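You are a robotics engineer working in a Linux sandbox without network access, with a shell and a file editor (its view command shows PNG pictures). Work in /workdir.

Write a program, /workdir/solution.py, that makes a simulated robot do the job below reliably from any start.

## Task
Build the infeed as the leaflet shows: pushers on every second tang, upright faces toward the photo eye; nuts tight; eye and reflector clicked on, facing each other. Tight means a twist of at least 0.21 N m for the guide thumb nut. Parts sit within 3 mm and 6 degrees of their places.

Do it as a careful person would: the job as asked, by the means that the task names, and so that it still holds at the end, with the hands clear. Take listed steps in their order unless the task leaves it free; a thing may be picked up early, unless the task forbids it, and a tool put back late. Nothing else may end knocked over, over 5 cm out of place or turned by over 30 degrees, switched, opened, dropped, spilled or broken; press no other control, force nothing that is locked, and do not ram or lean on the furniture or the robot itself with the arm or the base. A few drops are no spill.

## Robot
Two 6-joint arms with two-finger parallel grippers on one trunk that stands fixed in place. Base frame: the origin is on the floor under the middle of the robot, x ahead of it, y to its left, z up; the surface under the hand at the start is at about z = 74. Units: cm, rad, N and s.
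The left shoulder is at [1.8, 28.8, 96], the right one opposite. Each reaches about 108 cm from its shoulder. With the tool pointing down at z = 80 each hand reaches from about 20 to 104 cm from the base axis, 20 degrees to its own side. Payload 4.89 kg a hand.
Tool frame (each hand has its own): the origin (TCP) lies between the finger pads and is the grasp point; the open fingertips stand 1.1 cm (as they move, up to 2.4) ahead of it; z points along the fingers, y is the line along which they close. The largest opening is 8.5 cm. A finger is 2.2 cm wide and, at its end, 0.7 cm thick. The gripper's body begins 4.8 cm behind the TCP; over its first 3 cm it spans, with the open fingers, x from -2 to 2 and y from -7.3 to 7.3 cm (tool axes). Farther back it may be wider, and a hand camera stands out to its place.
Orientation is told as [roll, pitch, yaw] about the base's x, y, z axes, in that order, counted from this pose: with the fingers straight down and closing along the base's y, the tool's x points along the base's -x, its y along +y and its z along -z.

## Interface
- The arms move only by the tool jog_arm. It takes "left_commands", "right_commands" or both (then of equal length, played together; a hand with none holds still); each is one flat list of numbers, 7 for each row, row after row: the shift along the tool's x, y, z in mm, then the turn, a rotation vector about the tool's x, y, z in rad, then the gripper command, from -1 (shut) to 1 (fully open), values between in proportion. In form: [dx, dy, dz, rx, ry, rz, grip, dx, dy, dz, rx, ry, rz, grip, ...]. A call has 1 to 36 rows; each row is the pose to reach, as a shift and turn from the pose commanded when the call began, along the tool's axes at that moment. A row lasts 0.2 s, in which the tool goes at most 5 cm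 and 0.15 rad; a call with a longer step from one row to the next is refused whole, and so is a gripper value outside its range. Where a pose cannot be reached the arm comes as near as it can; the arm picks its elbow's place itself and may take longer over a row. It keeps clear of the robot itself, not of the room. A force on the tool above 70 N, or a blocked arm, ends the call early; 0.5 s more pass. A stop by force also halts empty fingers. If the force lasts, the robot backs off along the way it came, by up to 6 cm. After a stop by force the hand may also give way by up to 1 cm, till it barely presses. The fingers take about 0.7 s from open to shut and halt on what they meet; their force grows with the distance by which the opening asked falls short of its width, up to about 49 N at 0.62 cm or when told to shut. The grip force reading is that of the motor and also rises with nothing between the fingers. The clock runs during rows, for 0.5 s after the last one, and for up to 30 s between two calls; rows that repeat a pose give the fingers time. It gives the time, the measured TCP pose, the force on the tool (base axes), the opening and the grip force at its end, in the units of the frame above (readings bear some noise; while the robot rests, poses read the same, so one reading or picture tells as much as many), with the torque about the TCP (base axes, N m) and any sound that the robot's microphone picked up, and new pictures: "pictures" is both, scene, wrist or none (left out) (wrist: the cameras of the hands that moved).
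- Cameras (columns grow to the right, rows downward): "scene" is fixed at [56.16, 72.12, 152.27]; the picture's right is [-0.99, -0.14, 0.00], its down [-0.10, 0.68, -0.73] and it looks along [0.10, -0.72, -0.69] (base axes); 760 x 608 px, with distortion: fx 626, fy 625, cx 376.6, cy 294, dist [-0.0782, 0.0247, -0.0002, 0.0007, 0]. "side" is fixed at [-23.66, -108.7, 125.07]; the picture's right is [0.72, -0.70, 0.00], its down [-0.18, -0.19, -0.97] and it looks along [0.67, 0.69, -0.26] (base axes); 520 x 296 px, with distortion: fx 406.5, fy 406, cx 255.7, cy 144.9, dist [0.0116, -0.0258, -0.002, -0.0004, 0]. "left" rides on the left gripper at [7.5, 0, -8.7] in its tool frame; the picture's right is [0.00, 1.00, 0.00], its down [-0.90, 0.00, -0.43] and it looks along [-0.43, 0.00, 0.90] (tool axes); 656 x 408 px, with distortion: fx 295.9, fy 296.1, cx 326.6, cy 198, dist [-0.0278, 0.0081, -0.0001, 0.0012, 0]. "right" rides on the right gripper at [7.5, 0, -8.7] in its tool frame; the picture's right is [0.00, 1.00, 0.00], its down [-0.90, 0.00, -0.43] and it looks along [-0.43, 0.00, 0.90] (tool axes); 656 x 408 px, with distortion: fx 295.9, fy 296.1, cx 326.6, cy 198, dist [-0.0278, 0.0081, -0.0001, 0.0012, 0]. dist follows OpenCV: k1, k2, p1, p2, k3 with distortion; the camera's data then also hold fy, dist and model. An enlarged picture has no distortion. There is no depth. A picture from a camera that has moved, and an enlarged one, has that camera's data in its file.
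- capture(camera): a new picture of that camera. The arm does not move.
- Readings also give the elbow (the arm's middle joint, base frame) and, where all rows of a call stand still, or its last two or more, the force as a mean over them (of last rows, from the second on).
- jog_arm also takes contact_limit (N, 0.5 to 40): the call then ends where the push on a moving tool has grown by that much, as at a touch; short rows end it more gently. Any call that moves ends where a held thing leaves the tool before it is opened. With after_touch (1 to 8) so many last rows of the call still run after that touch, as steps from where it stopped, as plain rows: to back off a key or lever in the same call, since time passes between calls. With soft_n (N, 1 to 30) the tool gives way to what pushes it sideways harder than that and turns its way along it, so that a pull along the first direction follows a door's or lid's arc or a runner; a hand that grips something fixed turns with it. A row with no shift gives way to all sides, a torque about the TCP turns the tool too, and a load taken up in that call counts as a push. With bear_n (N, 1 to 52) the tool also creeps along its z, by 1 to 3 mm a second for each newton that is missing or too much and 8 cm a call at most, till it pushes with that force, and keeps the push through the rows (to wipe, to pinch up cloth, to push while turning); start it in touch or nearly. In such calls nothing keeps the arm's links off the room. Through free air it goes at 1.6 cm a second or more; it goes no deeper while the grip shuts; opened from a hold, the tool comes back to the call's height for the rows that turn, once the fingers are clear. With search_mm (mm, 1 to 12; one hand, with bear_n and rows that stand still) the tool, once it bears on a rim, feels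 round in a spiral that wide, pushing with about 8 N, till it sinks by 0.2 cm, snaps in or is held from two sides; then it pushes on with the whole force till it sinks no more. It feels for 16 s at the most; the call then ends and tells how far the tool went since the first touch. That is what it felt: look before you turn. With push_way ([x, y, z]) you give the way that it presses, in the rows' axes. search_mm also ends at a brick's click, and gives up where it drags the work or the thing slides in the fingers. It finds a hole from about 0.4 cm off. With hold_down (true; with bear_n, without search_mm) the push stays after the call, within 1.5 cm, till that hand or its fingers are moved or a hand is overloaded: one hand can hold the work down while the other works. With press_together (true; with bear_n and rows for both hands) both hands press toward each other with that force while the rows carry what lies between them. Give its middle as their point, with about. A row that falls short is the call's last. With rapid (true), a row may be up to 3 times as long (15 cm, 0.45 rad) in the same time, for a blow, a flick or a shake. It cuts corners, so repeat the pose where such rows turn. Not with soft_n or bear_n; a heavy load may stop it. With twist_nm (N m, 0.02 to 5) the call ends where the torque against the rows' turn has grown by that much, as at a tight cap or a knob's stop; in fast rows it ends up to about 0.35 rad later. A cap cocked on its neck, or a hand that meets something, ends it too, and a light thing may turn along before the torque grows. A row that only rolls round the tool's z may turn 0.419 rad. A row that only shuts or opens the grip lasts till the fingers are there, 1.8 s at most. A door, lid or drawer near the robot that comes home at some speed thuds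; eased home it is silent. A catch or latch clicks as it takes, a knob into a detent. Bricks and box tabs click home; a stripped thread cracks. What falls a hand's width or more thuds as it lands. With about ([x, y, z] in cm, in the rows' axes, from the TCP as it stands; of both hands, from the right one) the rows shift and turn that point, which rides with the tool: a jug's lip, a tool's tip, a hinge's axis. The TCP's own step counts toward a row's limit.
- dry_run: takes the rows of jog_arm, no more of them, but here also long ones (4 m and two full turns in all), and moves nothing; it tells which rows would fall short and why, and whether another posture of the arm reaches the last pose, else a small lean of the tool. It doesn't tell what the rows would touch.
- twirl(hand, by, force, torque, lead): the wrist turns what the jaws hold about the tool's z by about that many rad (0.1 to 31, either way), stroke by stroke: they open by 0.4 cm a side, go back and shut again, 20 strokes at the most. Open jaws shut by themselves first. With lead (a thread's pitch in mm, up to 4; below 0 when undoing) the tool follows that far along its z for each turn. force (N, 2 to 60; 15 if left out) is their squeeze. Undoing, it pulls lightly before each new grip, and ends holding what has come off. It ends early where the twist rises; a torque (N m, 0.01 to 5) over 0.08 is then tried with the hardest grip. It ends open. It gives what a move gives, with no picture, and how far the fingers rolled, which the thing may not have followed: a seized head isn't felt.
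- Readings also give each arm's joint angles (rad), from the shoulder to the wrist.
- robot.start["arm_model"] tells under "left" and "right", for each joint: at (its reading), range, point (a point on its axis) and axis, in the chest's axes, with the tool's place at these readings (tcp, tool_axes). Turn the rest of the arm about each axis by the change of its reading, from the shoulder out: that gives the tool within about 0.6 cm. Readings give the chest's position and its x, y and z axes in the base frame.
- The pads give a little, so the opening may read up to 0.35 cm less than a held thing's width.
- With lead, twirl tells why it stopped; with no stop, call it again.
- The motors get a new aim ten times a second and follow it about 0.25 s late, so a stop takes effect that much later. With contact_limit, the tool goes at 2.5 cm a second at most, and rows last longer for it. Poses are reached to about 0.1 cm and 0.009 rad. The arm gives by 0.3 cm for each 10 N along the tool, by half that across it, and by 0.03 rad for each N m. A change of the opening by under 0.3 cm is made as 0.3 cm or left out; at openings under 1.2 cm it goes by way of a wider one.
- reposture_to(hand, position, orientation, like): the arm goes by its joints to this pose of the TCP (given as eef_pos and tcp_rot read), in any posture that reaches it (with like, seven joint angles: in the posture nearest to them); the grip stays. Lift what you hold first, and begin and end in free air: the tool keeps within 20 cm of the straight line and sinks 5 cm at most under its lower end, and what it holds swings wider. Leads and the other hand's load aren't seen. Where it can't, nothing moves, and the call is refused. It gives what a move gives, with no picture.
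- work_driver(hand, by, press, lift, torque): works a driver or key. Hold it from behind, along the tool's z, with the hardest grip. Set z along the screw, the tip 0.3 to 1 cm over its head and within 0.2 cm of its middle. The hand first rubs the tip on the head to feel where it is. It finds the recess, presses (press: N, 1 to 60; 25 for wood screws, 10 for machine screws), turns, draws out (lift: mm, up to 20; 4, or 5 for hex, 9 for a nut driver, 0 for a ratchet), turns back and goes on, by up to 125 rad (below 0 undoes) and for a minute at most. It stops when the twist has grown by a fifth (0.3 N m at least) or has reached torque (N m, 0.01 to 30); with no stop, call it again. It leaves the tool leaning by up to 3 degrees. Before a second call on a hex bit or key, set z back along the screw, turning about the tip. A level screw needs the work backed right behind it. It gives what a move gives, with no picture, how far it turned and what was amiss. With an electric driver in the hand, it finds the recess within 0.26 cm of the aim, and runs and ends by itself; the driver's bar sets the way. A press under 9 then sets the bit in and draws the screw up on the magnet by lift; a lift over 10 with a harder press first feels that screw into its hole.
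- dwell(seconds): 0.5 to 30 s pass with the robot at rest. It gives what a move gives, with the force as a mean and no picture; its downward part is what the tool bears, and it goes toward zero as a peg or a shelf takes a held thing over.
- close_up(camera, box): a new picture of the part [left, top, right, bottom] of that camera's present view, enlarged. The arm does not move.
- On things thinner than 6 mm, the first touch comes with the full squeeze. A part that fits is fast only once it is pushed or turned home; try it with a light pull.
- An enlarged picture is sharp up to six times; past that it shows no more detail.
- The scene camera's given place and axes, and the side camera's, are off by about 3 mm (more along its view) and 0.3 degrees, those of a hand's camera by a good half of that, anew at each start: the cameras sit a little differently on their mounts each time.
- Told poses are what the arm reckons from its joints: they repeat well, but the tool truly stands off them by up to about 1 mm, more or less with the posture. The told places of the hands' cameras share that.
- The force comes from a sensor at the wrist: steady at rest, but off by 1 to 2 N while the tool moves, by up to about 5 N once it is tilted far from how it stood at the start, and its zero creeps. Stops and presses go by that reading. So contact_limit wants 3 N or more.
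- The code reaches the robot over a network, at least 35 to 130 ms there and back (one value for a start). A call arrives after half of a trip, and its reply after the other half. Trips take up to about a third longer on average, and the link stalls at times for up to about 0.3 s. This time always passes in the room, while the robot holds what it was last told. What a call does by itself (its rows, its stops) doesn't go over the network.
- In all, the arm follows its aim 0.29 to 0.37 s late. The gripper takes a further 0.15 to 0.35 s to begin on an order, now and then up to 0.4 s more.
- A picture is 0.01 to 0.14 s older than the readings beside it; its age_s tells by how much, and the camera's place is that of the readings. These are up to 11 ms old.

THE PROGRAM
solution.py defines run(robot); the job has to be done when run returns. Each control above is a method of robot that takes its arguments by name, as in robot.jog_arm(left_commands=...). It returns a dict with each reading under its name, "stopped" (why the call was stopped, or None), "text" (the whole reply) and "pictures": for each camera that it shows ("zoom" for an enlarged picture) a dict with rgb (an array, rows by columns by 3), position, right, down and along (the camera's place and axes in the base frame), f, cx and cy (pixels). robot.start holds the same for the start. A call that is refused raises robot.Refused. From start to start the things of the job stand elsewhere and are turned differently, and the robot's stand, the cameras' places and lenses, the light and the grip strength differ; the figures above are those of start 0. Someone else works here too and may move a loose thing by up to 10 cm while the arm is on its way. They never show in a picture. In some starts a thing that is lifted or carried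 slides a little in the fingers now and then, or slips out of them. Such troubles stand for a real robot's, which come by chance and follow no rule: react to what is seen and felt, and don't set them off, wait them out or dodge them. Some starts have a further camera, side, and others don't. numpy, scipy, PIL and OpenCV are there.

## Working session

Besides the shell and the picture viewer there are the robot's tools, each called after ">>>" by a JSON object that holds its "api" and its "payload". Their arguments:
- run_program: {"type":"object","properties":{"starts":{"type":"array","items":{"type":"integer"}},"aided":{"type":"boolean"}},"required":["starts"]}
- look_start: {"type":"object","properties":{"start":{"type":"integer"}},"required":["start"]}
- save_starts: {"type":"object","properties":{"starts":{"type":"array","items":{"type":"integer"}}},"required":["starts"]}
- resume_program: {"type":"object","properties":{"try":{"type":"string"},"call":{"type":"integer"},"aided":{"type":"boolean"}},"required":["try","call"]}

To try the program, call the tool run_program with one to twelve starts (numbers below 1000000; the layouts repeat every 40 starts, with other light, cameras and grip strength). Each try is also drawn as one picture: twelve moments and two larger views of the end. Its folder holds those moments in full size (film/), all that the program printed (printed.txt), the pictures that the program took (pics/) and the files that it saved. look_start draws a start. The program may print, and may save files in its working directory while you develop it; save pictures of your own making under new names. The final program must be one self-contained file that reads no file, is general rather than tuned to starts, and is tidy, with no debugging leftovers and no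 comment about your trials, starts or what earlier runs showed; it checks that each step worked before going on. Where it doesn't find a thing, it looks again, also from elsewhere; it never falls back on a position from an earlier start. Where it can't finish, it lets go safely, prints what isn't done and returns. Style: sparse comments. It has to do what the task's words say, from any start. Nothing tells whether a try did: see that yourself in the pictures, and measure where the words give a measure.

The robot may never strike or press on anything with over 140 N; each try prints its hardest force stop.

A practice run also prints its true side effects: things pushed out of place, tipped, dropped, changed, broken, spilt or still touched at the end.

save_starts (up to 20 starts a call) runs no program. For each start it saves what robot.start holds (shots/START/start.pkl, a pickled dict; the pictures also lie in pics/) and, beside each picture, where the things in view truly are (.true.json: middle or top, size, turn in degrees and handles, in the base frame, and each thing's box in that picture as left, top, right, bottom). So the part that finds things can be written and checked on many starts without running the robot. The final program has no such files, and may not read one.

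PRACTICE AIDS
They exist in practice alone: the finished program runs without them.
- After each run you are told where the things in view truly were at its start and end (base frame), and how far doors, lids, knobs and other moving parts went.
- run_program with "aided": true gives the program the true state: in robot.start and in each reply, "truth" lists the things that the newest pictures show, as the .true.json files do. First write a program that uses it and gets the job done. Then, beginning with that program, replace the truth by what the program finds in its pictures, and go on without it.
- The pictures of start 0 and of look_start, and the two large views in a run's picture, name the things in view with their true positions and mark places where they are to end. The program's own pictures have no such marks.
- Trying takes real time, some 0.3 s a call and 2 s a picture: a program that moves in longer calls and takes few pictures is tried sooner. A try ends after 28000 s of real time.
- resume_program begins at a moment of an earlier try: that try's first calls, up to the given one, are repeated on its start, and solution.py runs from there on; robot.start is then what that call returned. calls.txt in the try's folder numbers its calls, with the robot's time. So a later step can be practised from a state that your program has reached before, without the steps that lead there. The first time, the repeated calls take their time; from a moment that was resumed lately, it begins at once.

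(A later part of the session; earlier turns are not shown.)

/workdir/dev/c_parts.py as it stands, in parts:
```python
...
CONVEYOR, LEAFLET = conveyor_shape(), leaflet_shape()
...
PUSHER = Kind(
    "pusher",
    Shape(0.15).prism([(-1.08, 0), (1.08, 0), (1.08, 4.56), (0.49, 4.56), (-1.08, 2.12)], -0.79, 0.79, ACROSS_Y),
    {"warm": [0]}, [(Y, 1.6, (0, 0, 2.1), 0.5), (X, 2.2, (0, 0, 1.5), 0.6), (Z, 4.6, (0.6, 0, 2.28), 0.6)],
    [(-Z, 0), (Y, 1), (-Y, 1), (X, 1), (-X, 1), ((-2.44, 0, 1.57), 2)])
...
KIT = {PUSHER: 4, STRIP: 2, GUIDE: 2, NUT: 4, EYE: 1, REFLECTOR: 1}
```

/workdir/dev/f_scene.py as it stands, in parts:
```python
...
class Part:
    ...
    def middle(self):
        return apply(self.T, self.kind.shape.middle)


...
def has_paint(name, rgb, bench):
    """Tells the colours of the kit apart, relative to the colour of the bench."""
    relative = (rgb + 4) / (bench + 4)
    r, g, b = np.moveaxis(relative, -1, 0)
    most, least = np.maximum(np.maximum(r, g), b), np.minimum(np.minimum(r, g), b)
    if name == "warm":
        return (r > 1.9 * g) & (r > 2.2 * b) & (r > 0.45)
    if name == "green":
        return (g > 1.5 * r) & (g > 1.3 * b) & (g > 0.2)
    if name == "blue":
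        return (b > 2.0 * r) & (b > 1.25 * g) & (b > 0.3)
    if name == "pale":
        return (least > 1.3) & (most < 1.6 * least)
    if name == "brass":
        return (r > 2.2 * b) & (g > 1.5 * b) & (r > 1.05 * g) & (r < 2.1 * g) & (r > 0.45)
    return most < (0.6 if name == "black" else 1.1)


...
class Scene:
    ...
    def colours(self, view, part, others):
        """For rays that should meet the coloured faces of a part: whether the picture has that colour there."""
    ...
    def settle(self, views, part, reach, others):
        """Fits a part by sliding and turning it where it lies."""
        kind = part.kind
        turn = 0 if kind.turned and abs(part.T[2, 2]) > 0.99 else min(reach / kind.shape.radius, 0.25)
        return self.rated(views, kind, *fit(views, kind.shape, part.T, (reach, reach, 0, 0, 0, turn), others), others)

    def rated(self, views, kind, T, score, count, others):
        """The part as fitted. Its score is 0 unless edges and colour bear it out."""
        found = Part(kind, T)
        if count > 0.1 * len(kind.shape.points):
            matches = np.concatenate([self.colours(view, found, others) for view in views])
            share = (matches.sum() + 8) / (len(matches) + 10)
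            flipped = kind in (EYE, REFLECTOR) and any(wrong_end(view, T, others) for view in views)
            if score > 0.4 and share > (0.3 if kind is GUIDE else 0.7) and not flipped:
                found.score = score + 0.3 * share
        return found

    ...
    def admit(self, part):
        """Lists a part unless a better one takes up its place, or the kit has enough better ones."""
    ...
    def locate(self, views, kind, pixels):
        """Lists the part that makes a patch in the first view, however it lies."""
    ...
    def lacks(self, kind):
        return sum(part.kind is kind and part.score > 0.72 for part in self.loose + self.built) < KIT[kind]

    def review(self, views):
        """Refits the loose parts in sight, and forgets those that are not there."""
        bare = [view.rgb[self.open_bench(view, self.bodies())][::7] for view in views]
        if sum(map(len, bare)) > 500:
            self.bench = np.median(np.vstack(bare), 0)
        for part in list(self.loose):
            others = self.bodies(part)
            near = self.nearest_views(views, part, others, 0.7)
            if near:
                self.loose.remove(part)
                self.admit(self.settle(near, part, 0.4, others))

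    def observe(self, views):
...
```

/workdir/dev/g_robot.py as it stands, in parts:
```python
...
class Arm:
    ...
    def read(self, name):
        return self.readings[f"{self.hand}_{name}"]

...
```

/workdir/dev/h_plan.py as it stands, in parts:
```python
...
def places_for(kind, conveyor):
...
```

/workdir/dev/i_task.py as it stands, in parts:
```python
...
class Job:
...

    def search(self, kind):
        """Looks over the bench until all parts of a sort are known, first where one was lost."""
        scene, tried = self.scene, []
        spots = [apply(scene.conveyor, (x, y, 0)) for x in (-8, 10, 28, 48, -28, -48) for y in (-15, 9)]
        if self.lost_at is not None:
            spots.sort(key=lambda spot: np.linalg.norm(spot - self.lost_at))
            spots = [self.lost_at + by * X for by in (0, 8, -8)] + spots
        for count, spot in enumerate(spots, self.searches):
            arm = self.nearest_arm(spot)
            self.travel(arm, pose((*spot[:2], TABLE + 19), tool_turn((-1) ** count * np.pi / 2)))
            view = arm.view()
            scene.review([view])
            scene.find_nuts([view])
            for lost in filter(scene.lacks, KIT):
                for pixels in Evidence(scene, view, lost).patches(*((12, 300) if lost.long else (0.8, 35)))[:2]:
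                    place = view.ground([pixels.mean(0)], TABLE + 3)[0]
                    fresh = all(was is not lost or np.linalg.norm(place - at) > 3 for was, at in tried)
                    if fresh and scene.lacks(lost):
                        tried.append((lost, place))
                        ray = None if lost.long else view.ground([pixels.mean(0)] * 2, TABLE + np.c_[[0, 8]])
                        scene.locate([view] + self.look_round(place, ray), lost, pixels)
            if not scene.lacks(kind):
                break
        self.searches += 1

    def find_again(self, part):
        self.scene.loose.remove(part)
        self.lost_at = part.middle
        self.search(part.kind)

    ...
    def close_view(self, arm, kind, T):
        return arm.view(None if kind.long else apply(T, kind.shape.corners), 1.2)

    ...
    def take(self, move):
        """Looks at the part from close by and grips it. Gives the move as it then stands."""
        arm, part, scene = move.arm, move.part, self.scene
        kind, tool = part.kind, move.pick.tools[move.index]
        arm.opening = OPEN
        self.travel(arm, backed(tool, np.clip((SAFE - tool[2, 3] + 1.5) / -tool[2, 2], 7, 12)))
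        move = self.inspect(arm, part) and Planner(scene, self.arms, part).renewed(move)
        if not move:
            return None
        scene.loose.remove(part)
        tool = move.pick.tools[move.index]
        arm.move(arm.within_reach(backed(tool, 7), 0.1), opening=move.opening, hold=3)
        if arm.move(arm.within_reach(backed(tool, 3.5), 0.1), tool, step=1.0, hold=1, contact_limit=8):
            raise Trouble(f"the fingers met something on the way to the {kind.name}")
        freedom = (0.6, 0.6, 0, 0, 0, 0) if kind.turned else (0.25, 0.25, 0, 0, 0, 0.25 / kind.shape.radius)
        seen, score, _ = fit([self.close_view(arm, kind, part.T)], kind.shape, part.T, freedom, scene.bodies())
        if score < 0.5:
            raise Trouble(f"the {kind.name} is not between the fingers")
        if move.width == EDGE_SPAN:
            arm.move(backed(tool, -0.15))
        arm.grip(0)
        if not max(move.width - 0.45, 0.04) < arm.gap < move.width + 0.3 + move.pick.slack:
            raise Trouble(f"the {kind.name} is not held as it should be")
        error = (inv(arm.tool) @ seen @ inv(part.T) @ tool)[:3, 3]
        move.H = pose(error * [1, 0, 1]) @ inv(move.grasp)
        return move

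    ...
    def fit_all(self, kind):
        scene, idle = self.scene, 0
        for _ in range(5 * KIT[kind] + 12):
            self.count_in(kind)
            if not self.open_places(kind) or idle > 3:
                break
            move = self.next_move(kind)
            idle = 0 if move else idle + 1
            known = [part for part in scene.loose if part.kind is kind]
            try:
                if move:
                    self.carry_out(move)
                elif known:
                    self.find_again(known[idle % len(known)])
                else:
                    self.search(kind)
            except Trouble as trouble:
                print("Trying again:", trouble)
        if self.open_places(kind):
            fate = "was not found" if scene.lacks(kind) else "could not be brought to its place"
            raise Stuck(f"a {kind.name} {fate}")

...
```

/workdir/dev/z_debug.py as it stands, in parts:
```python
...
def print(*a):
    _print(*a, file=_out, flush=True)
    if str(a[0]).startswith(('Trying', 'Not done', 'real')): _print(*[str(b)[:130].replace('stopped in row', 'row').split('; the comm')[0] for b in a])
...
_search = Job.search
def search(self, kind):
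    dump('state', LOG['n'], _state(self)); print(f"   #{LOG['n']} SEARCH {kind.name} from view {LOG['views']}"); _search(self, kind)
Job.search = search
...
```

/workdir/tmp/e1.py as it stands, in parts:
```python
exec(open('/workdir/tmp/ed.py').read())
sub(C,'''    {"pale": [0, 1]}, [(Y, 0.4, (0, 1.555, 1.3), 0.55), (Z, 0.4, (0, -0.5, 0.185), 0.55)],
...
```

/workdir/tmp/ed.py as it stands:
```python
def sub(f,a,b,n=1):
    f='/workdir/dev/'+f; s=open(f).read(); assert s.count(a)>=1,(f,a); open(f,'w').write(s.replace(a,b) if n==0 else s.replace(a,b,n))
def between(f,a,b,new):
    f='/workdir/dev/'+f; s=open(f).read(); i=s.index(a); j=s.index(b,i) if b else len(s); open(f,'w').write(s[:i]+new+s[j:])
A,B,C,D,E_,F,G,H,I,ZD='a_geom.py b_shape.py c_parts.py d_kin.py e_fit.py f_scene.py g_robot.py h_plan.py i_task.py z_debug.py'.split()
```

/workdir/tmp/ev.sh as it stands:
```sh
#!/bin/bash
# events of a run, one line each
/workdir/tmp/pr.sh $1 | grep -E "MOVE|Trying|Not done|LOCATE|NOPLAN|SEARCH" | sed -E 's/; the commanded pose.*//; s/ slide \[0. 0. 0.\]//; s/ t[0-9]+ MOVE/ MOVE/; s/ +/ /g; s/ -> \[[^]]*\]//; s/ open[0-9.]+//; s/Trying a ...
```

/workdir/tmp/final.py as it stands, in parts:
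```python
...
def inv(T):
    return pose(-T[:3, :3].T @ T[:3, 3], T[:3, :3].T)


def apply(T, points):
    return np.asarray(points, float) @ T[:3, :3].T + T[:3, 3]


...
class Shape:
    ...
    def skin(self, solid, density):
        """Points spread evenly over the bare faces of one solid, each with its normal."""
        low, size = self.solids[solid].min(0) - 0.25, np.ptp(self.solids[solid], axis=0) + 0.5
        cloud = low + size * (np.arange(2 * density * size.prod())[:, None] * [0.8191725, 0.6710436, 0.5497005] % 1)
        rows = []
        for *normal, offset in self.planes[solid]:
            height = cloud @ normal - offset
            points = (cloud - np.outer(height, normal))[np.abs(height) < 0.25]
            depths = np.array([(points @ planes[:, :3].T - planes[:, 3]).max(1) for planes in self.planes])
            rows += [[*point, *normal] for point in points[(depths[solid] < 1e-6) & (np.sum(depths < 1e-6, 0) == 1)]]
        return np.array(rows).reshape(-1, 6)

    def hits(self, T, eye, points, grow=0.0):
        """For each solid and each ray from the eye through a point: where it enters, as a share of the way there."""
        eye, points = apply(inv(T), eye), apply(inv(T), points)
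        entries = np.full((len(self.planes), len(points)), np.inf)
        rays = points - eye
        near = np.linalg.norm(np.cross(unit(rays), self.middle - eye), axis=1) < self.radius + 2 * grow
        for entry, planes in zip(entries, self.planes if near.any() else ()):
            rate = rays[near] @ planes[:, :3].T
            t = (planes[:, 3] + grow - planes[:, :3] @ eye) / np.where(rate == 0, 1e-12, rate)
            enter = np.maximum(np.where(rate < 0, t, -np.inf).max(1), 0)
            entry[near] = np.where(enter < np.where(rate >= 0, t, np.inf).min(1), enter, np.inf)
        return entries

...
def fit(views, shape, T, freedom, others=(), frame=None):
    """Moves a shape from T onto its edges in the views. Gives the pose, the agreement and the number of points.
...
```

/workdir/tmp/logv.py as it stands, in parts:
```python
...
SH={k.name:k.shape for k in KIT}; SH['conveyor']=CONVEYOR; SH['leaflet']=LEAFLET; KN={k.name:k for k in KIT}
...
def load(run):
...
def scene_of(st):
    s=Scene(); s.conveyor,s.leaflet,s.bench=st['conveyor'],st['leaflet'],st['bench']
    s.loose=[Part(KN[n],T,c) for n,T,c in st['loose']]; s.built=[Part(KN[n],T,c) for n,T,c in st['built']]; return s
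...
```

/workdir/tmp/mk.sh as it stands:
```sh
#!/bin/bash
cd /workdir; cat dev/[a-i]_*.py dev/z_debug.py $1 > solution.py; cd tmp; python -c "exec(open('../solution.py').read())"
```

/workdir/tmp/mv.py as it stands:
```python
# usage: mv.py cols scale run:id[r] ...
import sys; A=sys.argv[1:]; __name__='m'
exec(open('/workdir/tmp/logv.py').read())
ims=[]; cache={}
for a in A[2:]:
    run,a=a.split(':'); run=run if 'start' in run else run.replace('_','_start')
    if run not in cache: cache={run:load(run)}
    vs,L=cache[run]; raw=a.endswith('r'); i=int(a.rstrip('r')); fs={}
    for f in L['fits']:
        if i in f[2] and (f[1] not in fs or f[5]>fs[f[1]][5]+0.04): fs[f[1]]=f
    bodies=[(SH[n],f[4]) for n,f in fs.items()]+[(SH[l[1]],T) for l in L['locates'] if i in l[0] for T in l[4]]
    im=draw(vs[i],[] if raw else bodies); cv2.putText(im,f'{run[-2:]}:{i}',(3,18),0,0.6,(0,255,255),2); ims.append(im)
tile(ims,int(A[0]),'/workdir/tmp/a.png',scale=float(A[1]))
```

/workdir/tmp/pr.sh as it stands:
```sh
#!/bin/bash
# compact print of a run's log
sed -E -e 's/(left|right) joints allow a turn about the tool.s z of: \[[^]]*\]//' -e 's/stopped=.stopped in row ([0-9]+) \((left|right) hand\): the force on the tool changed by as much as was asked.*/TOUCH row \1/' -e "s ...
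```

View /workdir/tmp/a.png

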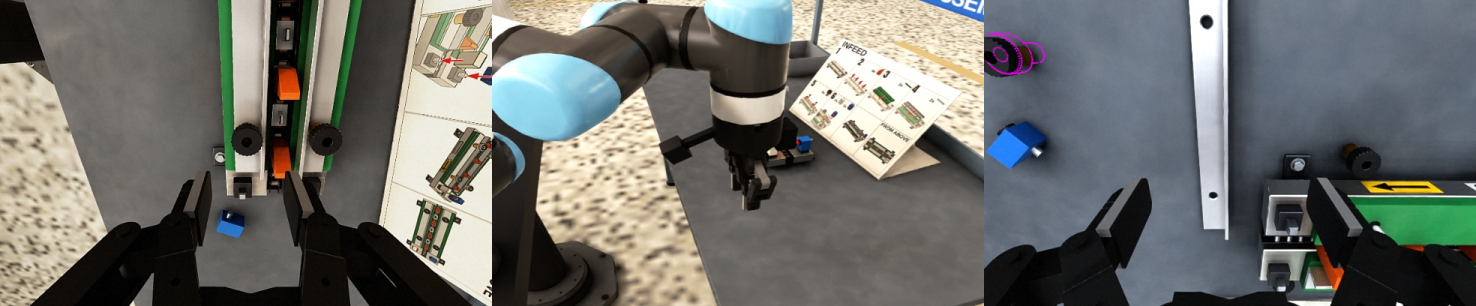

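```bash
cd /workdir && python - <<'E'
exec(open('tmp/ed.py').read())
sub(B,'''    def hits(self, T, eye''','''    def depths(self, points):
        """How deep each point lies within each solid."""
        return np.array([(planes[:, 3] - points @ planes[:, :3].T).min(1) for planes in self.planes])

    def hits(self, T, eye''')
sub(B,'''            depths = np.array([(points @ planes[:, :3].T - planes[:, 3]).max(1) for planes in self.planes])
            rows += [[*point, *normal] for point in points[(depths[solid] < 1e-6) & (np.sum(depths < 1e-6, 0) == 1)]]
''','''            within = self.depths(points) > -1e-6
            rows += [[*point, *normal] for point in points[within[solid] & (within.sum(0) == 1)]]
''')
sub(F,'''    def rated(self, views''','''    def buried(self, part):
        """Whether the part would have to share its room with the infeed."""
        points = apply(part.T, part.kind.shape.points)
        bodies = [(CONVEYOR, self.conveyor)] + [other.body for other in self.built]
        return np.mean(np.vstack([shape.depths(apply(inv(T), points)) for shape, T in bodies]).max(0) > 0.25) > 0.12

    def rated(self, views''')
sub(F,'''        if count > 0.1 * len(kind.shape.points):''','''        if count > 0.1 * len(kind.shape.points) and not self.buried(found):''')
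sub(F,'''                self.admit(self.settle(near, part, 0.4, others))
''','''                refit = self.settle(near, part, 0.4, others)
                self.admit(part if 0.6 < refit.score < part.score - 0.1 else refit)
''')
sub(I,'''    def search(self, kind):
        """Looks over the bench until all parts of a sort are known, first where one was lost."""
        scene, tried = self.scene, []
''','''    def search(self, kind, everywhere=False):
        """Looks over the bench until all parts of a sort are known, first where one was lost."""
        def sought(sort):
            return scene.lacks(sort) or everywhere and sort is kind

        scene, tried = self.scene, []
''')
sub(I,"for lost in filter(scene.lacks, KIT):\n                for pixels","for lost in filter(sought, KIT):\n                for pixels")
sub(I,"if fresh and scene.lacks(lost):","if fresh and sought(lost):")
sub(I,"            if not scene.lacks(kind):\n                break\n        self.searches","            if not sought(kind):\n                break\n        self.searches")
sub(I,'''    def find_again(self, part):
        self.scene.loose.remove(part)
        self.lost_at = part.middle
        self.search(part.kind)''','''    def find_again(self, part, everywhere=False):
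        self.scene.loose.remove(part)
        self.lost_at = part.middle
        self.search(part.kind, everywhere)''')
sub(I,"self.find_again(known[idle % len(known)])","self.find_again(known[idle % len(known)], everywhere=idle == 2)")
sub(I,'''        seen, score, _ = fit([self.close_view(arm, kind, part.T)], kind.shape, part.T, freedom, scene.bodies())
        if score < 0.5:
''','''        seen, score, count = fit([self.close_view(arm, kind, part.T)], kind.shape, part.T, freedom, scene.bodies())
        if count < 25:
            seen = part.T
        elif score < 0.5:
''')
sub(ZD,"def search(self, kind):","def search(self, kind, *a):"); sub(ZD,"_search(self, kind)","_search(self, kind, *a)")
E
cat > tmp/t21.py <<'E'
import sys; A=sys.argv[1:]; __name__='m'
exec(open('/workdir/tmp/logv.py').read())
def share(s,part):
    points=apply(part.T,part.kind.shape.points); bodies=[(CONVEYOR,s.conveyor)]+[o.body for o in s.built]
    return np.mean(np.vstack([sh.depths(apply(inv(T),points)) for sh,T in bodies]).max(0)>0.25)
n=0
for d in sorted(glob.glob('/workdir/runs/01[4-9]*')+glob.glob('/workdir/runs/02[0456]*')):
    run=os.path.basename(d)
    try: vs,L=load(run)
    except Exception: continue
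    for ids,name,pixels,st,new in L['locates']:
        s=scene_of(st)
        for T in new:
            p=Part(KN[name],T); b=share(s,p); n+=1
            if b>0.01: print(run,ids[0],name,p.middle,-T[2,:3],round(b,2))
print(n)
s.built=[]
for k in KIT:
    print(k.name,[round(share(s,Part(k,T)),2) for T in places_for(k,s.conveyor)]); s.built+=[Part(k,T) for T in places_for(k,s.conveyor)]
t=time.time(); [s.buried(p) for p in s.built]; print((time.time()-t)/14)
E
python tmp/t21.py; grep -h "fit take" runs/0[12]*/log.txt | awk '{n=substr($NF,2)+0; if(n<60) print}' | head -20
```

```text
014_start40 576 pusher [ 76.35 -13.37  77.96] [-0.87  0.47 -0.16] 0.45
014_start40 673 thumb nut [67.25 -2.35 75.76] [0.96 0.   0.29] 0.06
014_start40 759 side guide [ 60.59 -16.43  75.67] [ 0.05  0.96 -0.29] 0.13
014_start42 431 thumb nut [81.92 -5.13 79.04] [ 0.96  0.   -0.28] 0.28
014_start42 494 thumb nut [83.54 -4.81 79.43] [ 0.99  0.   -0.11] 0.27
014_start45 553 wear strip [82.57 -8.26 76.87] [ 0.05 -0.15 -0.99] 0.2
014_start45 848 thumb nut [76.51  3.61 78.78] [ 1.   -0.    0.01] 0.35
026_start87 144 thumb nut [78.57 -9.63 79.61] [ 0.99 -0.   -0.11] 0.24
026_start87 149 thumb nut [76.58 -9.3  78.75] [ 1.   -0.   -0.08] 0.42
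026_start87 154 thumb nut [76.46 -7.8  78.79] [1.   0.   0.06] 0.39
026_start87 159 thumb nut [76.65 -9.61 78.74] [ 0.99 -0.   -0.11] 0.43
026_start95 33 pusher [69.32 -2.02 76.22] [0.05 0.94 0.33] 0.43
338
pusher [np.float64(0.0), np.float64(0.0), np.float64(0.0), np.float64(0.0)]
wear strip [np.float64(0.0), np.float64(0.0)]
side guide [np.float64(0.0), np.float64(0.0)]
thumb nut [np.float64(0.0), np.float64(0.0), np.float64(0.0), np.float64(0.0)]
photo eye [np.float64(0.0)]
reflector [np.float64(0.0)]
0.002361961773463658
     fit take thumb nut v[23] d[-0.28  0.25  0.  ] r[0. 0. 0.] s0.18 n44
     fit take pusher v[68] d[-0.02 -0.    0.  ] r[ 0.  -0.   0.6] s0.93 n56
     fit take pusher v[71] d[0.18 0.05 0.  ] r[-0.  -0.   0.1] s0.67 n52
     fit take thumb nut v[131] d[-0.04  0.02  0.  ] r[0. 0. 0.] s0.84 n47
     fit take pusher v[67] d[0.18 0.03 0.  ] r[ 0.  -0.   2.3] s0.76 n52
     fit take thumb nut v[161] d[ 0.06 -0.02 -0.  ] r[0. 0. 0.] s0.76 n58
     fit take pusher v[45] d[-0.05  0.03  0.  ] r[ 0.  0. -0.] s0.94 n38
     fit take pusher v[45] d[-0.07 -0.    0.  ] r[ 0.  0. -0.] s0.85 n32
     fit take pusher v[56] d[ 0.15 -0.03  0.  ] r[ 0.  -0.  -0.1] s0.69 n51
     fit take pusher v[73] d[-0.14 -0.14  0.  ] r[ 0.   0.  -2.3] s0.88 n15
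     fit take reflector v[119] d[ 0.03 -0.06  0.  ] r[-0.  -0.  -0.1] s0.90 n58
     fit take pusher v[36] d[-0.05  0.01  0.  ] r[ 0.   0.  -0.3] s0.95 n43
     fit take pusher v[28] d[-0.01  0.01  0.  ] r[ 0.   0.  -1.5] s0.85 n55
     fit take pusher v[44] d[-0.02 -0.02  0.  ] r[ 0.   0.  -0.1] s0.80 n47
     fit take pusher v[44] d[-0.04  0.01  0.  ] r[ 0.   0.  -0.4] s0.85 n34
     fit take thumb nut v[106] d[0. 0. 0.] r[0. 0. 0.] s0.00 n0
     fit take thumb nut v[110] d[0. 0. 0.] r[0. 0. 0.] s0.00 n0
     fit take pusher v[70] d[-0.01  0.03  0.  ] r[0.  0.  0.4] s0.91 n44
```

```bash
cd /workdir && python - <<'E'
exec(open('tmp/ed.py').read())
sub(F,".max(0) > 0.25) > 0.12",".max(0) > 0.25) > 0.16")
E
python - <<'E'
__name__='m'
exec(open('/workdir/tmp/logv.py').read())
for run in ('026_start87','026_start95'):
  vs,L=load(run)
  for ids,name,pixels,st,new in L['locates']:
    s=scene_of(st); before=list(s.loose); s.locate([vs[i] for i in ids],KN[name],pixels)
    print(run,ids[0],name,len(pixels),len(new),[(p.middle,-p.T[2,:3],round(p.score,2)) for p in s.loose if p not in before])
E
tmp/ev.sh 026_start95 | head -20; tmp/mk.sh
```

```text
026_start87 19 side guide 3693 0 []
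026_start87 24 side guide 1677 1 [(array([ 67.83, -21.54,  75.03]), array([-0., -0., -1.]), np.float64(0.99))]
026_start87 28 side guide 7291 1 [(array([ 82.12, -31.04,  75.03]), array([-0., -0., -1.]), np.float64(1.06))]
026_start87 59 pusher 977 1 [(array([90.56, -6.08, 74.79]), array([-0.,  1., -0.]), np.float64(1.03))]
026_start87 78 wear strip 16778 1 [(array([81.03, 32.1 , 74.59]), array([-0., -0., -1.]), np.float64(1.02))]
026_start87 140 thumb nut 271 0 []
026_start87 144 thumb nut 173 1 []
026_start87 149 thumb nut 284 1 []
026_start87 154 thumb nut 97 1 []
026_start87 159 thumb nut 229 1 []
026_start95 28 pusher 314 0 []
026_start95 33 pusher 384 1 []
026_start95 47 pusher 251 0 []
026_start95 63 pusher 97 0 []
026_start95 136 thumb nut 267 0 []
026_start95 136 thumb nut 241 0 []
026_start95 143 thumb nut 273 1 [(array([66.38,  1.55, 75.2 ]), array([ 0.96, -0.  , -0.27]), np.float64(0.94))]
#33 MOVE pusher left [52.7 17.76 76.28] s1.03 final w1.6 lean 0,0 cost 0.0
#52 MOVE pusher right [59.76 -0.03 76.28] s1.06 final w1.6 lean 0,0 cost 0.0
  ! the pusher is no longer where it was
 #57 SEARCH pusher from view 28
 #65 LOCATE pusher v[28, 29, 30, 31] 5s
 #76 LOCATE pusher v[33, 34, 35, 36] 5s [69.32 -2.02 76.22] down [0.05 0.94 0.33] s0.83
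#76 MOVE pusher right [58.89 -22.31 76.28] s1.05 final w1.6 lean 0,0 cost 0.0
#95 MOVE pusher right [59.74 -0.02 76.28] s0.96 final w1.6 lean 0,0 cost 1.0
  ! the pusher is no longer where it was
 #99 SEARCH pusher from view 47
 #108 LOCATE pusher v[47, 48, 49, 50] 3s
 #152 LOCATE pusher v[63, 64, 65, 66] 3s
#154 MOVE pusher right [65.92 -3.02 76.28] s1.06 final w1.6 lean 0,0 cost 1.9
#175 MOVE pusher left [59.74 -0.05 76.28] s1.17 final w2.2 lean 0,0 cost 1.3
#195 MOVE wear strip left [71.65 20.35 74.59] s1.07 final w4.8 lean 0,0 cost 0.0
#212 MOVE wear strip left [69.55 33.69 74.59] s1.13 final w4.8 lean 0,0 cost 0.0
#229 MOVE side guide right [78.26 -48.14 75.03] s0.85 final w0.4 lean 0,0 cost 0.0
#247 MOVE side guide right [77.14 -36.07 75.03] s0.84 final w0.4 lean 0,0 cost 0.0
#264 MOVE thumb nut right [56.8 5.41 75.6 ] s1.10 final w2.8 lean 0,0 cost 0.0
  ! the right arm was stopped on its way: stopped in row 4 (right hand): the held thing left the tool
```

```bash
cd /workdir && tmp/pr.sh 026_start95 | grep -B3 "no longer" | cut -c1-170; python - <<'E'
__name__='m'
exec(open('/workdir/tmp/logv.py').read())
vs,L=load('026_start95')
for n,ids in ((52,(26,27)),(95,(45,46))):
    s=scene_of(L['states'][n]); p=[p for p in s.loose if p.kind is PUSHER and abs(p.middle[0]-59.75)<.3][0]; s.loose.remove(p)
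    print(s.bench,[ (vs[i].hand,s.colours(vs[i],p,s.bodies()).mean(),len(s.colours(vs[i],p,s.bodies()))) for i in ids])
E
python tmp/mv.py 3 0.66 026_95:26r 026_95:27r 026_95:29r 026_95:45r 026_95:46r 026_95:34r
```

```text
     fit check_place pusher v[25] d[0.06 0.02 0.29] r[0. 0. 0.] s0.86 n114
#52 t86 MOVE pusher right [59.76 -0.03 76.28] s1.06 -> [73.99  0.45 78.18] final w1.6 open3.2 lean 0,0 slide [0. 0. 0.] cost 0.0
     fit inspect pusher v[26, 27] d[ 0.01 -0.09  0.  ] r[0.  0.  0.3] s0.81 n217
Trying again: the pusher is no longer where it was
--
     fit check_place pusher v[44] d[0.08 0.01 1.1 ] r[0. 0. 0.] s0.71 n114
#95 t159 MOVE pusher right [59.74 -0.02 76.28] s0.96 -> [73.99  0.45 78.18] final w1.6 open3.2 lean 0,0 slide [0. 0. 0.] cost 1.0
     fit inspect pusher v[45, 46] d[ 0.03 -0.04  0.  ] r[ 0.   0.  -2.7] s0.73 n187
Trying again: the pusher is no longer where it was
[106. 104. 100.] [('right', np.float64(0.14285714285714285), 343), ('right', np.float64(0.30612244897959184), 343)]
[126. 122. 119.] [('right', np.float64(0.46598639455782315), 294), ('right', np.float64(0.7633333333333333), 300)]
```

View /workdir/tmp/a.png

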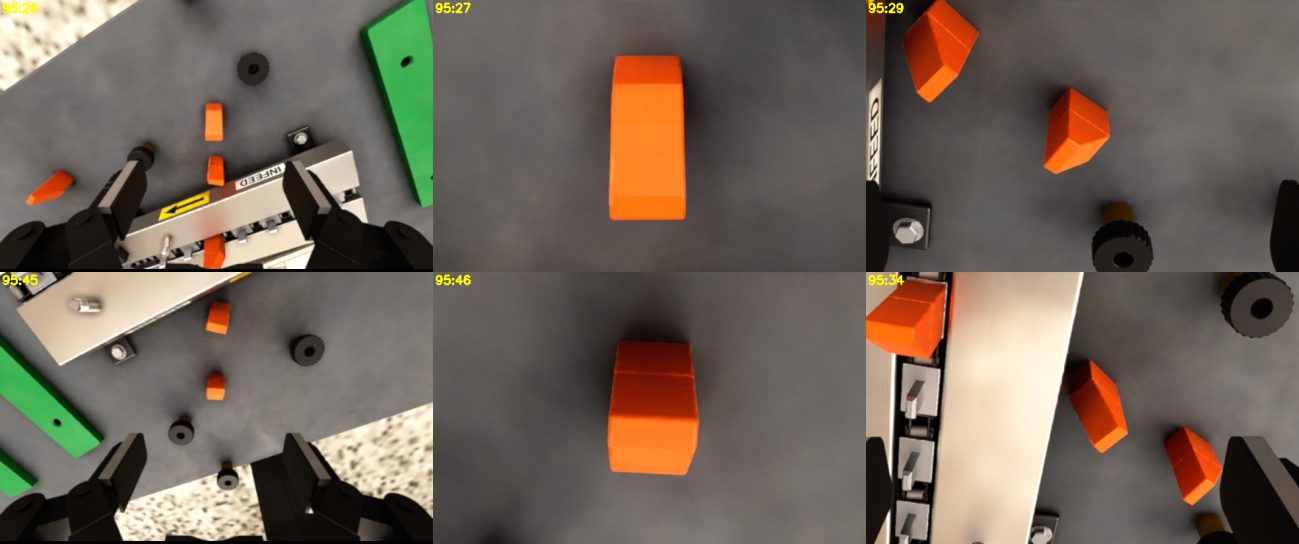

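```bash
cd /workdir && python - <<'E'
exec(open('tmp/ed.py').read())
sub(F,'''        return (r > 1.9 * g) & (r > 2.2 * b) & (r > 0.45)''','''        clipped = rgb[..., 0] > 240
        return (r > np.where(clipped, 1.45, 1.9) * g) & (r > 2.2 * b) & (r > 0.45)''')
E
python - <<'E'
__name__='m'
exec(open('/workdir/tmp/logv.py').read())
vs,L=load('026_start95'); print(vs[27].rgb[200,325],vs[27].rgb[100,325],vs[26].rgb[310,315])
for n,ids in ((52,(26,27)),(95,(45,46))):
    s=scene_of(L['states'][n]); p=[p for p in s.loose if p.kind is PUSHER and abs(p.middle[0]-59.75)<.3][0]; s.loose.remove(p)
    print([s.colours(vs[i],p,s.bodies()).mean() for i in ids])
# colour share of every inspected part, over all recent runs
import collections; res=collections.defaultdict(list)
for d in sorted(glob.glob('/workdir/runs/01[789]*')+glob.glob('/workdir/runs/02[0456]*')):
    run=os.path.basename(d); vs,L=load(run); s=scene_of(next(iter(L['states'].values())))
    for f in L['fits']:
        if f[0]=='inspect' and f[5]>0.6:
            p=Part(KN[f[1]],f[4]); m=np.concatenate([s.colours(vs[i],p,[(SH[n],U) for n,U in f[7]]) for i in f[2]])
            res[f[1]].append((round((m.sum()+8)/(len(m)+10),2),run[-2:],f[2][0]))
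for k,v in res.items(): print(k,len(v),[(float(a),b,c) for a,b,c in sorted(v)[:6]])
E
```

```text
[254. 137.  39.] [219.  65.  10.] [188. 176. 162.]
[np.float64(0.924198250728863), np.float64(0.9941690962099126)]
[np.float64(0.935374149659864), np.float64(0.9866666666666667)]
pusher 180 [(0.82, '49', 42), (0.87, '61', 26), (0.89, '95', 18), (0.91, '72', 42), (0.93, '76', 34), (0.94, '62', 42)]
wear strip 100 [(0.98, '47', 58), (0.98, '58', 50), (0.98, '60', 50), (0.98, '62', 56), (0.98, '67', 56), (0.98, '73', 72)]
side guide 122 [(0.82, '59', 152), (0.82, '59', 164), (0.86, '62', 62), (0.86, '79', 79), (0.88, '72', 73), (0.88, '79', 73)]
thumb nut 168 [(0.99, '51', 111), (0.99, '70', 107), (0.99, '75', 107), (0.99, '77', 100), (0.99, '81', 95), (0.99, '84', 103)]
photo eye 88 [(0.94, '70', 121), (0.95, '68', 112), (0.95, '71', 116), (0.96, '47', 117), (0.96, '64', 109), (0.97, '49', 121)]
reflector 106 [(0.4, '47', 136), (0.4, '47', 160), (0.8, '47', 130), (0.8, '47', 133), (0.8, '47', 138), (0.8, '47', 141)]
```

```bash
cd /workdir && tmp/mk.sh
```

```text
(no output)
```

>>> {"api": "run_program", "payload": {"starts": [88,89,90,91,92,96]}}

```text
start 88: the program ran to its end; ended at 1271 s after 356 calls; force stops 0; side effects: none; picture: runs/029_start88/film.png
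truly, at the start (base frame, cm): chain pusher middle [63.5, 19.4, 76.3], turned -134.0 degrees; chain pusher middle [66.2, 10.5, 76.3], turned -108.0 degrees; chain pusher middle [60.0, 8.5, 76.3], turned -58.0 degrees; chain pusher middle [60.3, -12.5, 76.3], turned 150.0 degrees; wear strip middle [68.7, 28.1, 74.6], turned -2.0 degrees; side guide middle [72.1, -19.4, 75.0], turned -4.0 degrees; wear strip middle [73.3, 51.1, 74.6], turned 88.0 degrees; side guide middle [71.0, -28.7, 75.0], turned 2.0 degrees; guide thumb nut middle [53.1, 16.2, 75.6], turned 67.0 degrees; guide thumb nut middle [55.1, 5.8, 75.6], turned 97.0 degrees; guide thumb nut middle [58.3, 22.0, 75.6], turned 164.0 degrees; guide thumb nut middle [52.0, -3.5, 75.6], turned 9.0 degrees; photo eye middle [53.4, -11.8, 75.2], turned -117.0 degrees; reflector middle [59.8, -42.5, 75.1], turned -152.0 degrees
truly, at the end (base frame, cm): chain pusher middle [74.0, 2.9, 80.5], turned -90.0 degrees; chain pusher middle [74.0, -4.7, 80.5], turned -90.0 degrees; chain pusher middle [74.0, 10.5, 80.5], turned -90.0 degrees; chain pusher middle [74.0, 18.1, 80.5], turned -90.0 degrees; wear strip middle [70.5, 6.7, 79.1], turned 90.0 degrees; side guide middle [77.3, 6.6, 80.7], turned 90.0 degrees; wear strip middle [77.5, 6.7, 79.1], turned 90.0 degrees; side guide middle [70.7, 6.7, 80.7], turned -90.0 degrees; guide thumb nut middle [70.5, -1.8, 81.7], turned -112.0 degrees; guide thumb nut middle [70.5, 15.2, 81.7], turned 11.0 degrees; guide thumb nut middle [77.5, 15.2, 81.7], turned 167.0 degrees; guide thumb nut middle [77.5, -1.8, 81.7], turned -76.0 degrees; photo eye middle [78.2, -9.5, 81.5], turned -90.0 degrees; reflector middle [70.2, -9.5, 81.5], turned -90.0 degrees
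real time 859 cpu 34 MB 475

start 89: the program ran to its end; ended at 1266 s after 369 calls; force stops 0; side effects: none; picture: runs/029_start89/film.png
truly, at the start (base frame, cm): chain pusher middle [60.9, 38.6, 76.3], turned 36.0 degrees; chain pusher middle [69.0, 8.9, 76.3], turned -125.0 degrees; chain pusher middle [87.9, -2.5, 76.3], turned -158.0 degrees; chain pusher middle [70.0, -36.4, 76.3], turned -126.0 degrees; wear strip middle [75.5, 19.5, 74.6], turned -9.0 degrees; side guide middle [73.9, -23.6, 75.0], turned 1.0 degrees; wear strip middle [83.5, 29.6, 74.6], turned -7.0 degrees; side guide middle [89.1, -34.3, 75.0], turned 8.0 degrees; guide thumb nut middle [68.9, -3.5, 75.6], turned -165.0 degrees; guide thumb nut middle [70.4, -30.1, 75.6], turned -100.0 degrees; guide thumb nut middle [60.5, -12.3, 75.6], turned 50.0 degrees; guide thumb nut middle [60.8, -18.2, 75.6], turned -136.0 degrees; photo eye middle [82.8, -45.5, 75.2], turned -155.0 degrees; reflector middle [91.3, -21.0, 75.1], turned -64.0 degrees
truly, at the end (base frame, cm): chain pusher middle [79.0, -2.1, 80.5], turned -90.0 degrees; chain pusher middle [79.0, 5.5, 80.5], turned -90.0 degrees; chain pusher middle [79.0, 13.1, 80.5], turned -90.0 degrees; chain pusher middle [79.0, -9.8, 80.5], turned -90.0 degrees; wear strip middle [75.5, 1.7, 79.1], turned 90.0 degrees; side guide middle [75.8, 1.7, 80.7], turned -90.0 degrees; wear strip middle [82.5, 1.7, 79.1], turned -90.0 degrees; side guide middle [82.3, 1.7, 80.7], turned 90.0 degrees; guide thumb nut middle [82.5, 10.2, 81.7], turned 105.0 degrees; guide thumb nut middle [82.5, -6.8, 81.7], turned 170.0 degrees; guide thumb nut middle [75.5, -6.8, 81.7], turned -39.0 degrees; guide thumb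 nut middle [75.5, 10.2, 81.7], turned 139.0 degrees; photo eye middle [83.2, -14.5, 81.5], turned -91.0 degrees; reflector middle [75.2, -14.5, 81.5], turned -90.0 degrees
real time 905 cpu 35 MB 478

start 90: the program ran to its end; ended at 1394 s after 409 calls; force stops 0; side effects: none; picture: runs/029_start90/film.png
truly, at the start (base frame, cm): chain pusher middle [75.3, 5.4, 76.3], turned -155.0 degrees; chain pusher middle [64.7, 10.8, 76.3], turned -33.0 degrees; chain pusher middle [62.8, 3.3, 76.3], turned 129.0 degrees; chain pusher middle [75.5, -0.9, 76.3], turned -44.0 degrees; wear strip middle [80.8, 24.6, 74.6], turned -16.0 degrees; side guide middle [82.4, -23.9, 75.0], turned 7.0 degrees; wear strip middle [88.4, 39.9, 74.6], turned 164.0 degrees; side guide middle [79.3, -30.1, 75.0], turned 0.0 degrees; guide thumb nut middle [72.3, -11.8, 75.6], turned 92.0 degrees; guide thumb nut middle [61.3, -13.2, 75.6], turned -143.0 degrees; guide thumb nut middle [71.7, -37.1, 75.6], turned -130.0 degrees; guide thumb nut middle [98.9, -7.0, 75.6], turned 34.0 degrees; photo eye middle [66.1, -46.1, 75.2], turned 14.0 degrees; reflector middle [89.1, -38.1, 75.1], turned 120.0 degrees
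truly, at the end (base frame, cm): chain pusher middle [84.0, 13.1, 80.5], turned -90.0 degrees; chain pusher middle [84.0, -9.8, 80.5], turned -90.0 degrees; chain pusher middle [84.0, 5.5, 80.5], turned -90.0 degrees; chain pusher middle [84.0, -2.1, 80.5], turned -90.0 degrees; wear strip middle [87.5, 1.7, 79.1], turned 90.0 degrees; side guide middle [87.3, 1.6, 80.7], turned 90.0 degrees; wear strip middle [80.5, 1.7, 79.1], turned 90.0 degrees; side guide middle [80.8, 1.7, 80.7], turned -90.0 degrees; guide thumb nut middle [87.5, 10.2, 81.7], turned 7.0 degrees; guide thumb nut middle [80.5, 10.2, 81.7], turned 130.0 degrees; guide thumb nut middle [80.5, -6.8, 81.7], turned -128.0 degrees; guide thumb nut middle [87.5, -6.8, 81.7], turned -69.0 degrees; photo eye middle [88.2, -14.5, 81.5], turned -90.0 degrees; reflector middle [80.2, -14.5, 81.5], turned -90.0 degrees
Trying again: the thumb nut has slipped out
real time 960 cpu 48 MB 450

start 91: the program ran to its end; ended at 1307 s after 378 calls; force stops 0; side effects: none; picture: runs/029_start91/film.png
truly, at the start (base frame, cm): chain pusher middle [57.4, 23.7, 76.3], turned -2.0 degrees; chain pusher middle [61.9, 14.9, 76.3], turned 158.0 degrees; chain pusher middle [66.0, 2.2, 76.3], turned 92.0 degrees; chain pusher middle [57.2, 4.6, 76.3], turned 73.0 degrees; wear strip middle [74.1, 31.4, 74.6], turned 5.0 degrees; side guide middle [79.7, -12.9, 75.0], turned 0.0 degrees; wear strip middle [73.2, 47.8, 74.6], turned -3.0 degrees; side guide middle [75.7, -26.8, 75.0], turned 2.0 degrees; guide thumb nut middle [56.0, -0.7, 75.6], turned -126.0 degrees; guide thumb nut middle [60.6, -7.5, 75.6], turned 171.0 degrees; guide thumb nut middle [69.0, 13.2, 75.6], turned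 72.0 degrees; guide thumb nut middle [70.3, 24.8, 75.6], turned 97.0 degrees; photo eye middle [91.2, -36.3, 75.2], turned -141.0 degrees; reflector middle [86.1, -21.0, 75.1], turned 66.0 degrees
truly, at the end (base frame, cm): chain pusher middle [79.0, 2.9, 80.5], turned -90.0 degrees; chain pusher middle [79.0, -4.8, 80.5], turned -90.0 degrees; chain pusher middle [79.0, 10.5, 80.5], turned -90.0 degrees; chain pusher middle [79.0, 18.1, 80.5], turned -90.0 degrees; wear strip middle [82.5, 6.6, 79.1], turned 90.0 degrees; side guide middle [82.3, 6.6, 80.7], turned 90.0 degrees; wear strip middle [75.5, 6.7, 79.1], turned 90.0 degrees; side guide middle [75.7, 6.7, 80.7], turned -90.0 degrees; guide thumb nut middle [82.5, 15.2, 81.7], turned -33.0 degrees; guide thumb nut middle [75.5, -1.8, 81.7], turned 85.0 degrees; guide thumb nut middle [75.5, 15.2, 81.7], turned -13.0 degrees; guide thumb nut middle [82.5, -1.8, 81.7], turned 4.0 degrees; photo eye middle [83.2, -9.5, 81.5], turned -90.0 degrees; reflector middle [75.2, -9.5, 81.5], turned -90.0 degrees
real time 901 cpu 38 MB 453

start 92: the program ran to its end; ended at 1516 s after 488 calls; force stops 0; side effects: none; picture: runs/029_start92/film.png
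truly, at the start (base frame, cm): chain pusher middle [60.7, 24.0, 76.3], turned -16.0 degrees; chain pusher middle [73.1, 25.6, 76.3], turned 66.0 degrees; chain pusher middle [75.9, 9.1, 76.3], turned 152.0 degrees; chain pusher middle [69.0, 5.5, 76.3], turned 65.0 degrees; wear strip middle [80.2, 34.5, 74.6], turned -7.0 degrees; side guide middle [76.8, -12.6, 75.0], turned 6.0 degrees; wear strip middle [84.6, 50.1, 74.6], turned -7.0 degrees; side guide middle [88.8, -24.0, 75.0], turned -18.0 degrees; guide thumb nut middle [75.2, -4.5, 75.6], turned -121.0 degrees; guide thumb nut middle [67.6, 10.3, 75.6], turned 87.0 degrees; guide thumb nut middle [99.8, -12.5, 75.6], turned -152.0 degrees; guide thumb nut middle [96.7, 1.8, 75.6], turned 139.0 degrees; photo eye middle [61.6, -23.3, 75.2], turned -88.0 degrees; reflector middle [69.2, -5.7, 75.1], turned 4.0 degrees
truly, at the end (base frame, cm): chain pusher middle [84.0, 23.1, 80.5], turned -94.0 degrees; chain pusher middle [84.0, 0.3, 80.5], turned -90.0 degrees; chain pusher middle [84.0, 7.8, 80.5], turned -90.0 degrees; chain pusher middle [84.0, 15.4, 80.5], turned -90.0 degrees; wear strip middle [80.5, 11.7, 79.1], turned -90.0 degrees; side guide middle [87.3, 11.6, 80.7], turned 90.0 degrees; wear strip middle [87.5, 11.6, 79.1], turned -90.0 degrees; side guide middle [80.8, 11.7, 80.7], turned -90.0 degrees; guide thumb nut middle [87.5, 3.2, 81.7], turned -117.0 degrees; guide thumb nut middle [80.5, 20.2, 81.7], turned -180.0 degrees; guide thumb nut middle [87.5, 20.2, 81.7], turned -61.0 degrees; guide thumb nut middle [80.5, 3.2, 81.7], turned 51.0 degrees; photo eye middle [88.2, -4.5, 81.5], turned -90.0 degrees; reflector middle [80.2, -4.5, 81.5], turned -90.0 degrees
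Trying again: the wear strip met something over its place
real time 1038 cpu 78 MB 508

start 96: the program ran to its end; ended at 1367 s after 390 calls; force stops 0; side effects: none; picture: runs/029_start96/film.png
truly, at the start (base frame, cm): chain pusher middle [56.5, 3.2, 76.3], turned 82.0 degrees; chain pusher middle [61.2, 0.1, 76.3], turned -68.0 degrees; chain pusher middle [61.7, -6.1, 76.3], turned -180.0 degrees; chain pusher middle [66.5, -1.4, 76.3], turned -109.0 degrees; wear strip middle [68.6, 21.1, 74.6], turned -7.0 degrees; side guide middle [68.0, -31.5, 75.0], turned -91.0 degrees; wear strip middle [70.2, 42.4, 74.6], turned -26.0 degrees; side guide middle [101.8, -33.2, 75.0], turned 99.0 degrees; guide thumb nut middle [55.6, -34.1, 75.6], turned 93.0 degrees; guide thumb nut middle [63.7, 8.9, 75.6], turned -18.0 degrees; guide thumb nut middle [82.6, -32.6, 75.6], turned -143.0 degrees; guide thumb nut middle [90.1, -19.4, 75.6], turned -94.0 degrees; photo eye middle [85.8, -47.0, 75.2], turned 6.0 degrees; reflector middle [52.1, -9.3, 75.1], turned 119.0 degrees
truly, at the end (base frame, cm): chain pusher middle [79.0, -2.1, 80.5], turned -90.0 degrees; chain pusher middle [79.0, -9.7, 80.5], turned -90.0 degrees; chain pusher middle [79.0, 5.5, 80.5], turned -90.0 degrees; chain pusher middle [79.0, 13.1, 80.5], turned -89.0 degrees; wear strip middle [75.4, 1.7, 79.1], turned 90.0 degrees; side guide middle [82.3, 1.6, 80.7], turned 90.0 degrees; wear strip middle [82.5, 1.7, 79.1], turned -90.0 degrees; side guide middle [75.8, 1.7, 80.7], turned -90.0 degrees; guide thumb nut middle [75.5, 10.2, 81.7], turned 94.0 degrees; guide thumb nut middle [82.5, 10.2, 81.7], turned -16.0 degrees; guide thumb nut middle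 [75.5, -6.8, 81.7], turned 132.0 degrees; guide thumb nut middle [82.5, -6.8, 81.7], turned 178.0 degrees; photo eye middle [83.2, -14.5, 81.5], turned -90.0 degrees; reflector middle [75.2, -14.5, 81.5], turned -90.0 degrees
real time 930 cpu 38 MB 474
```

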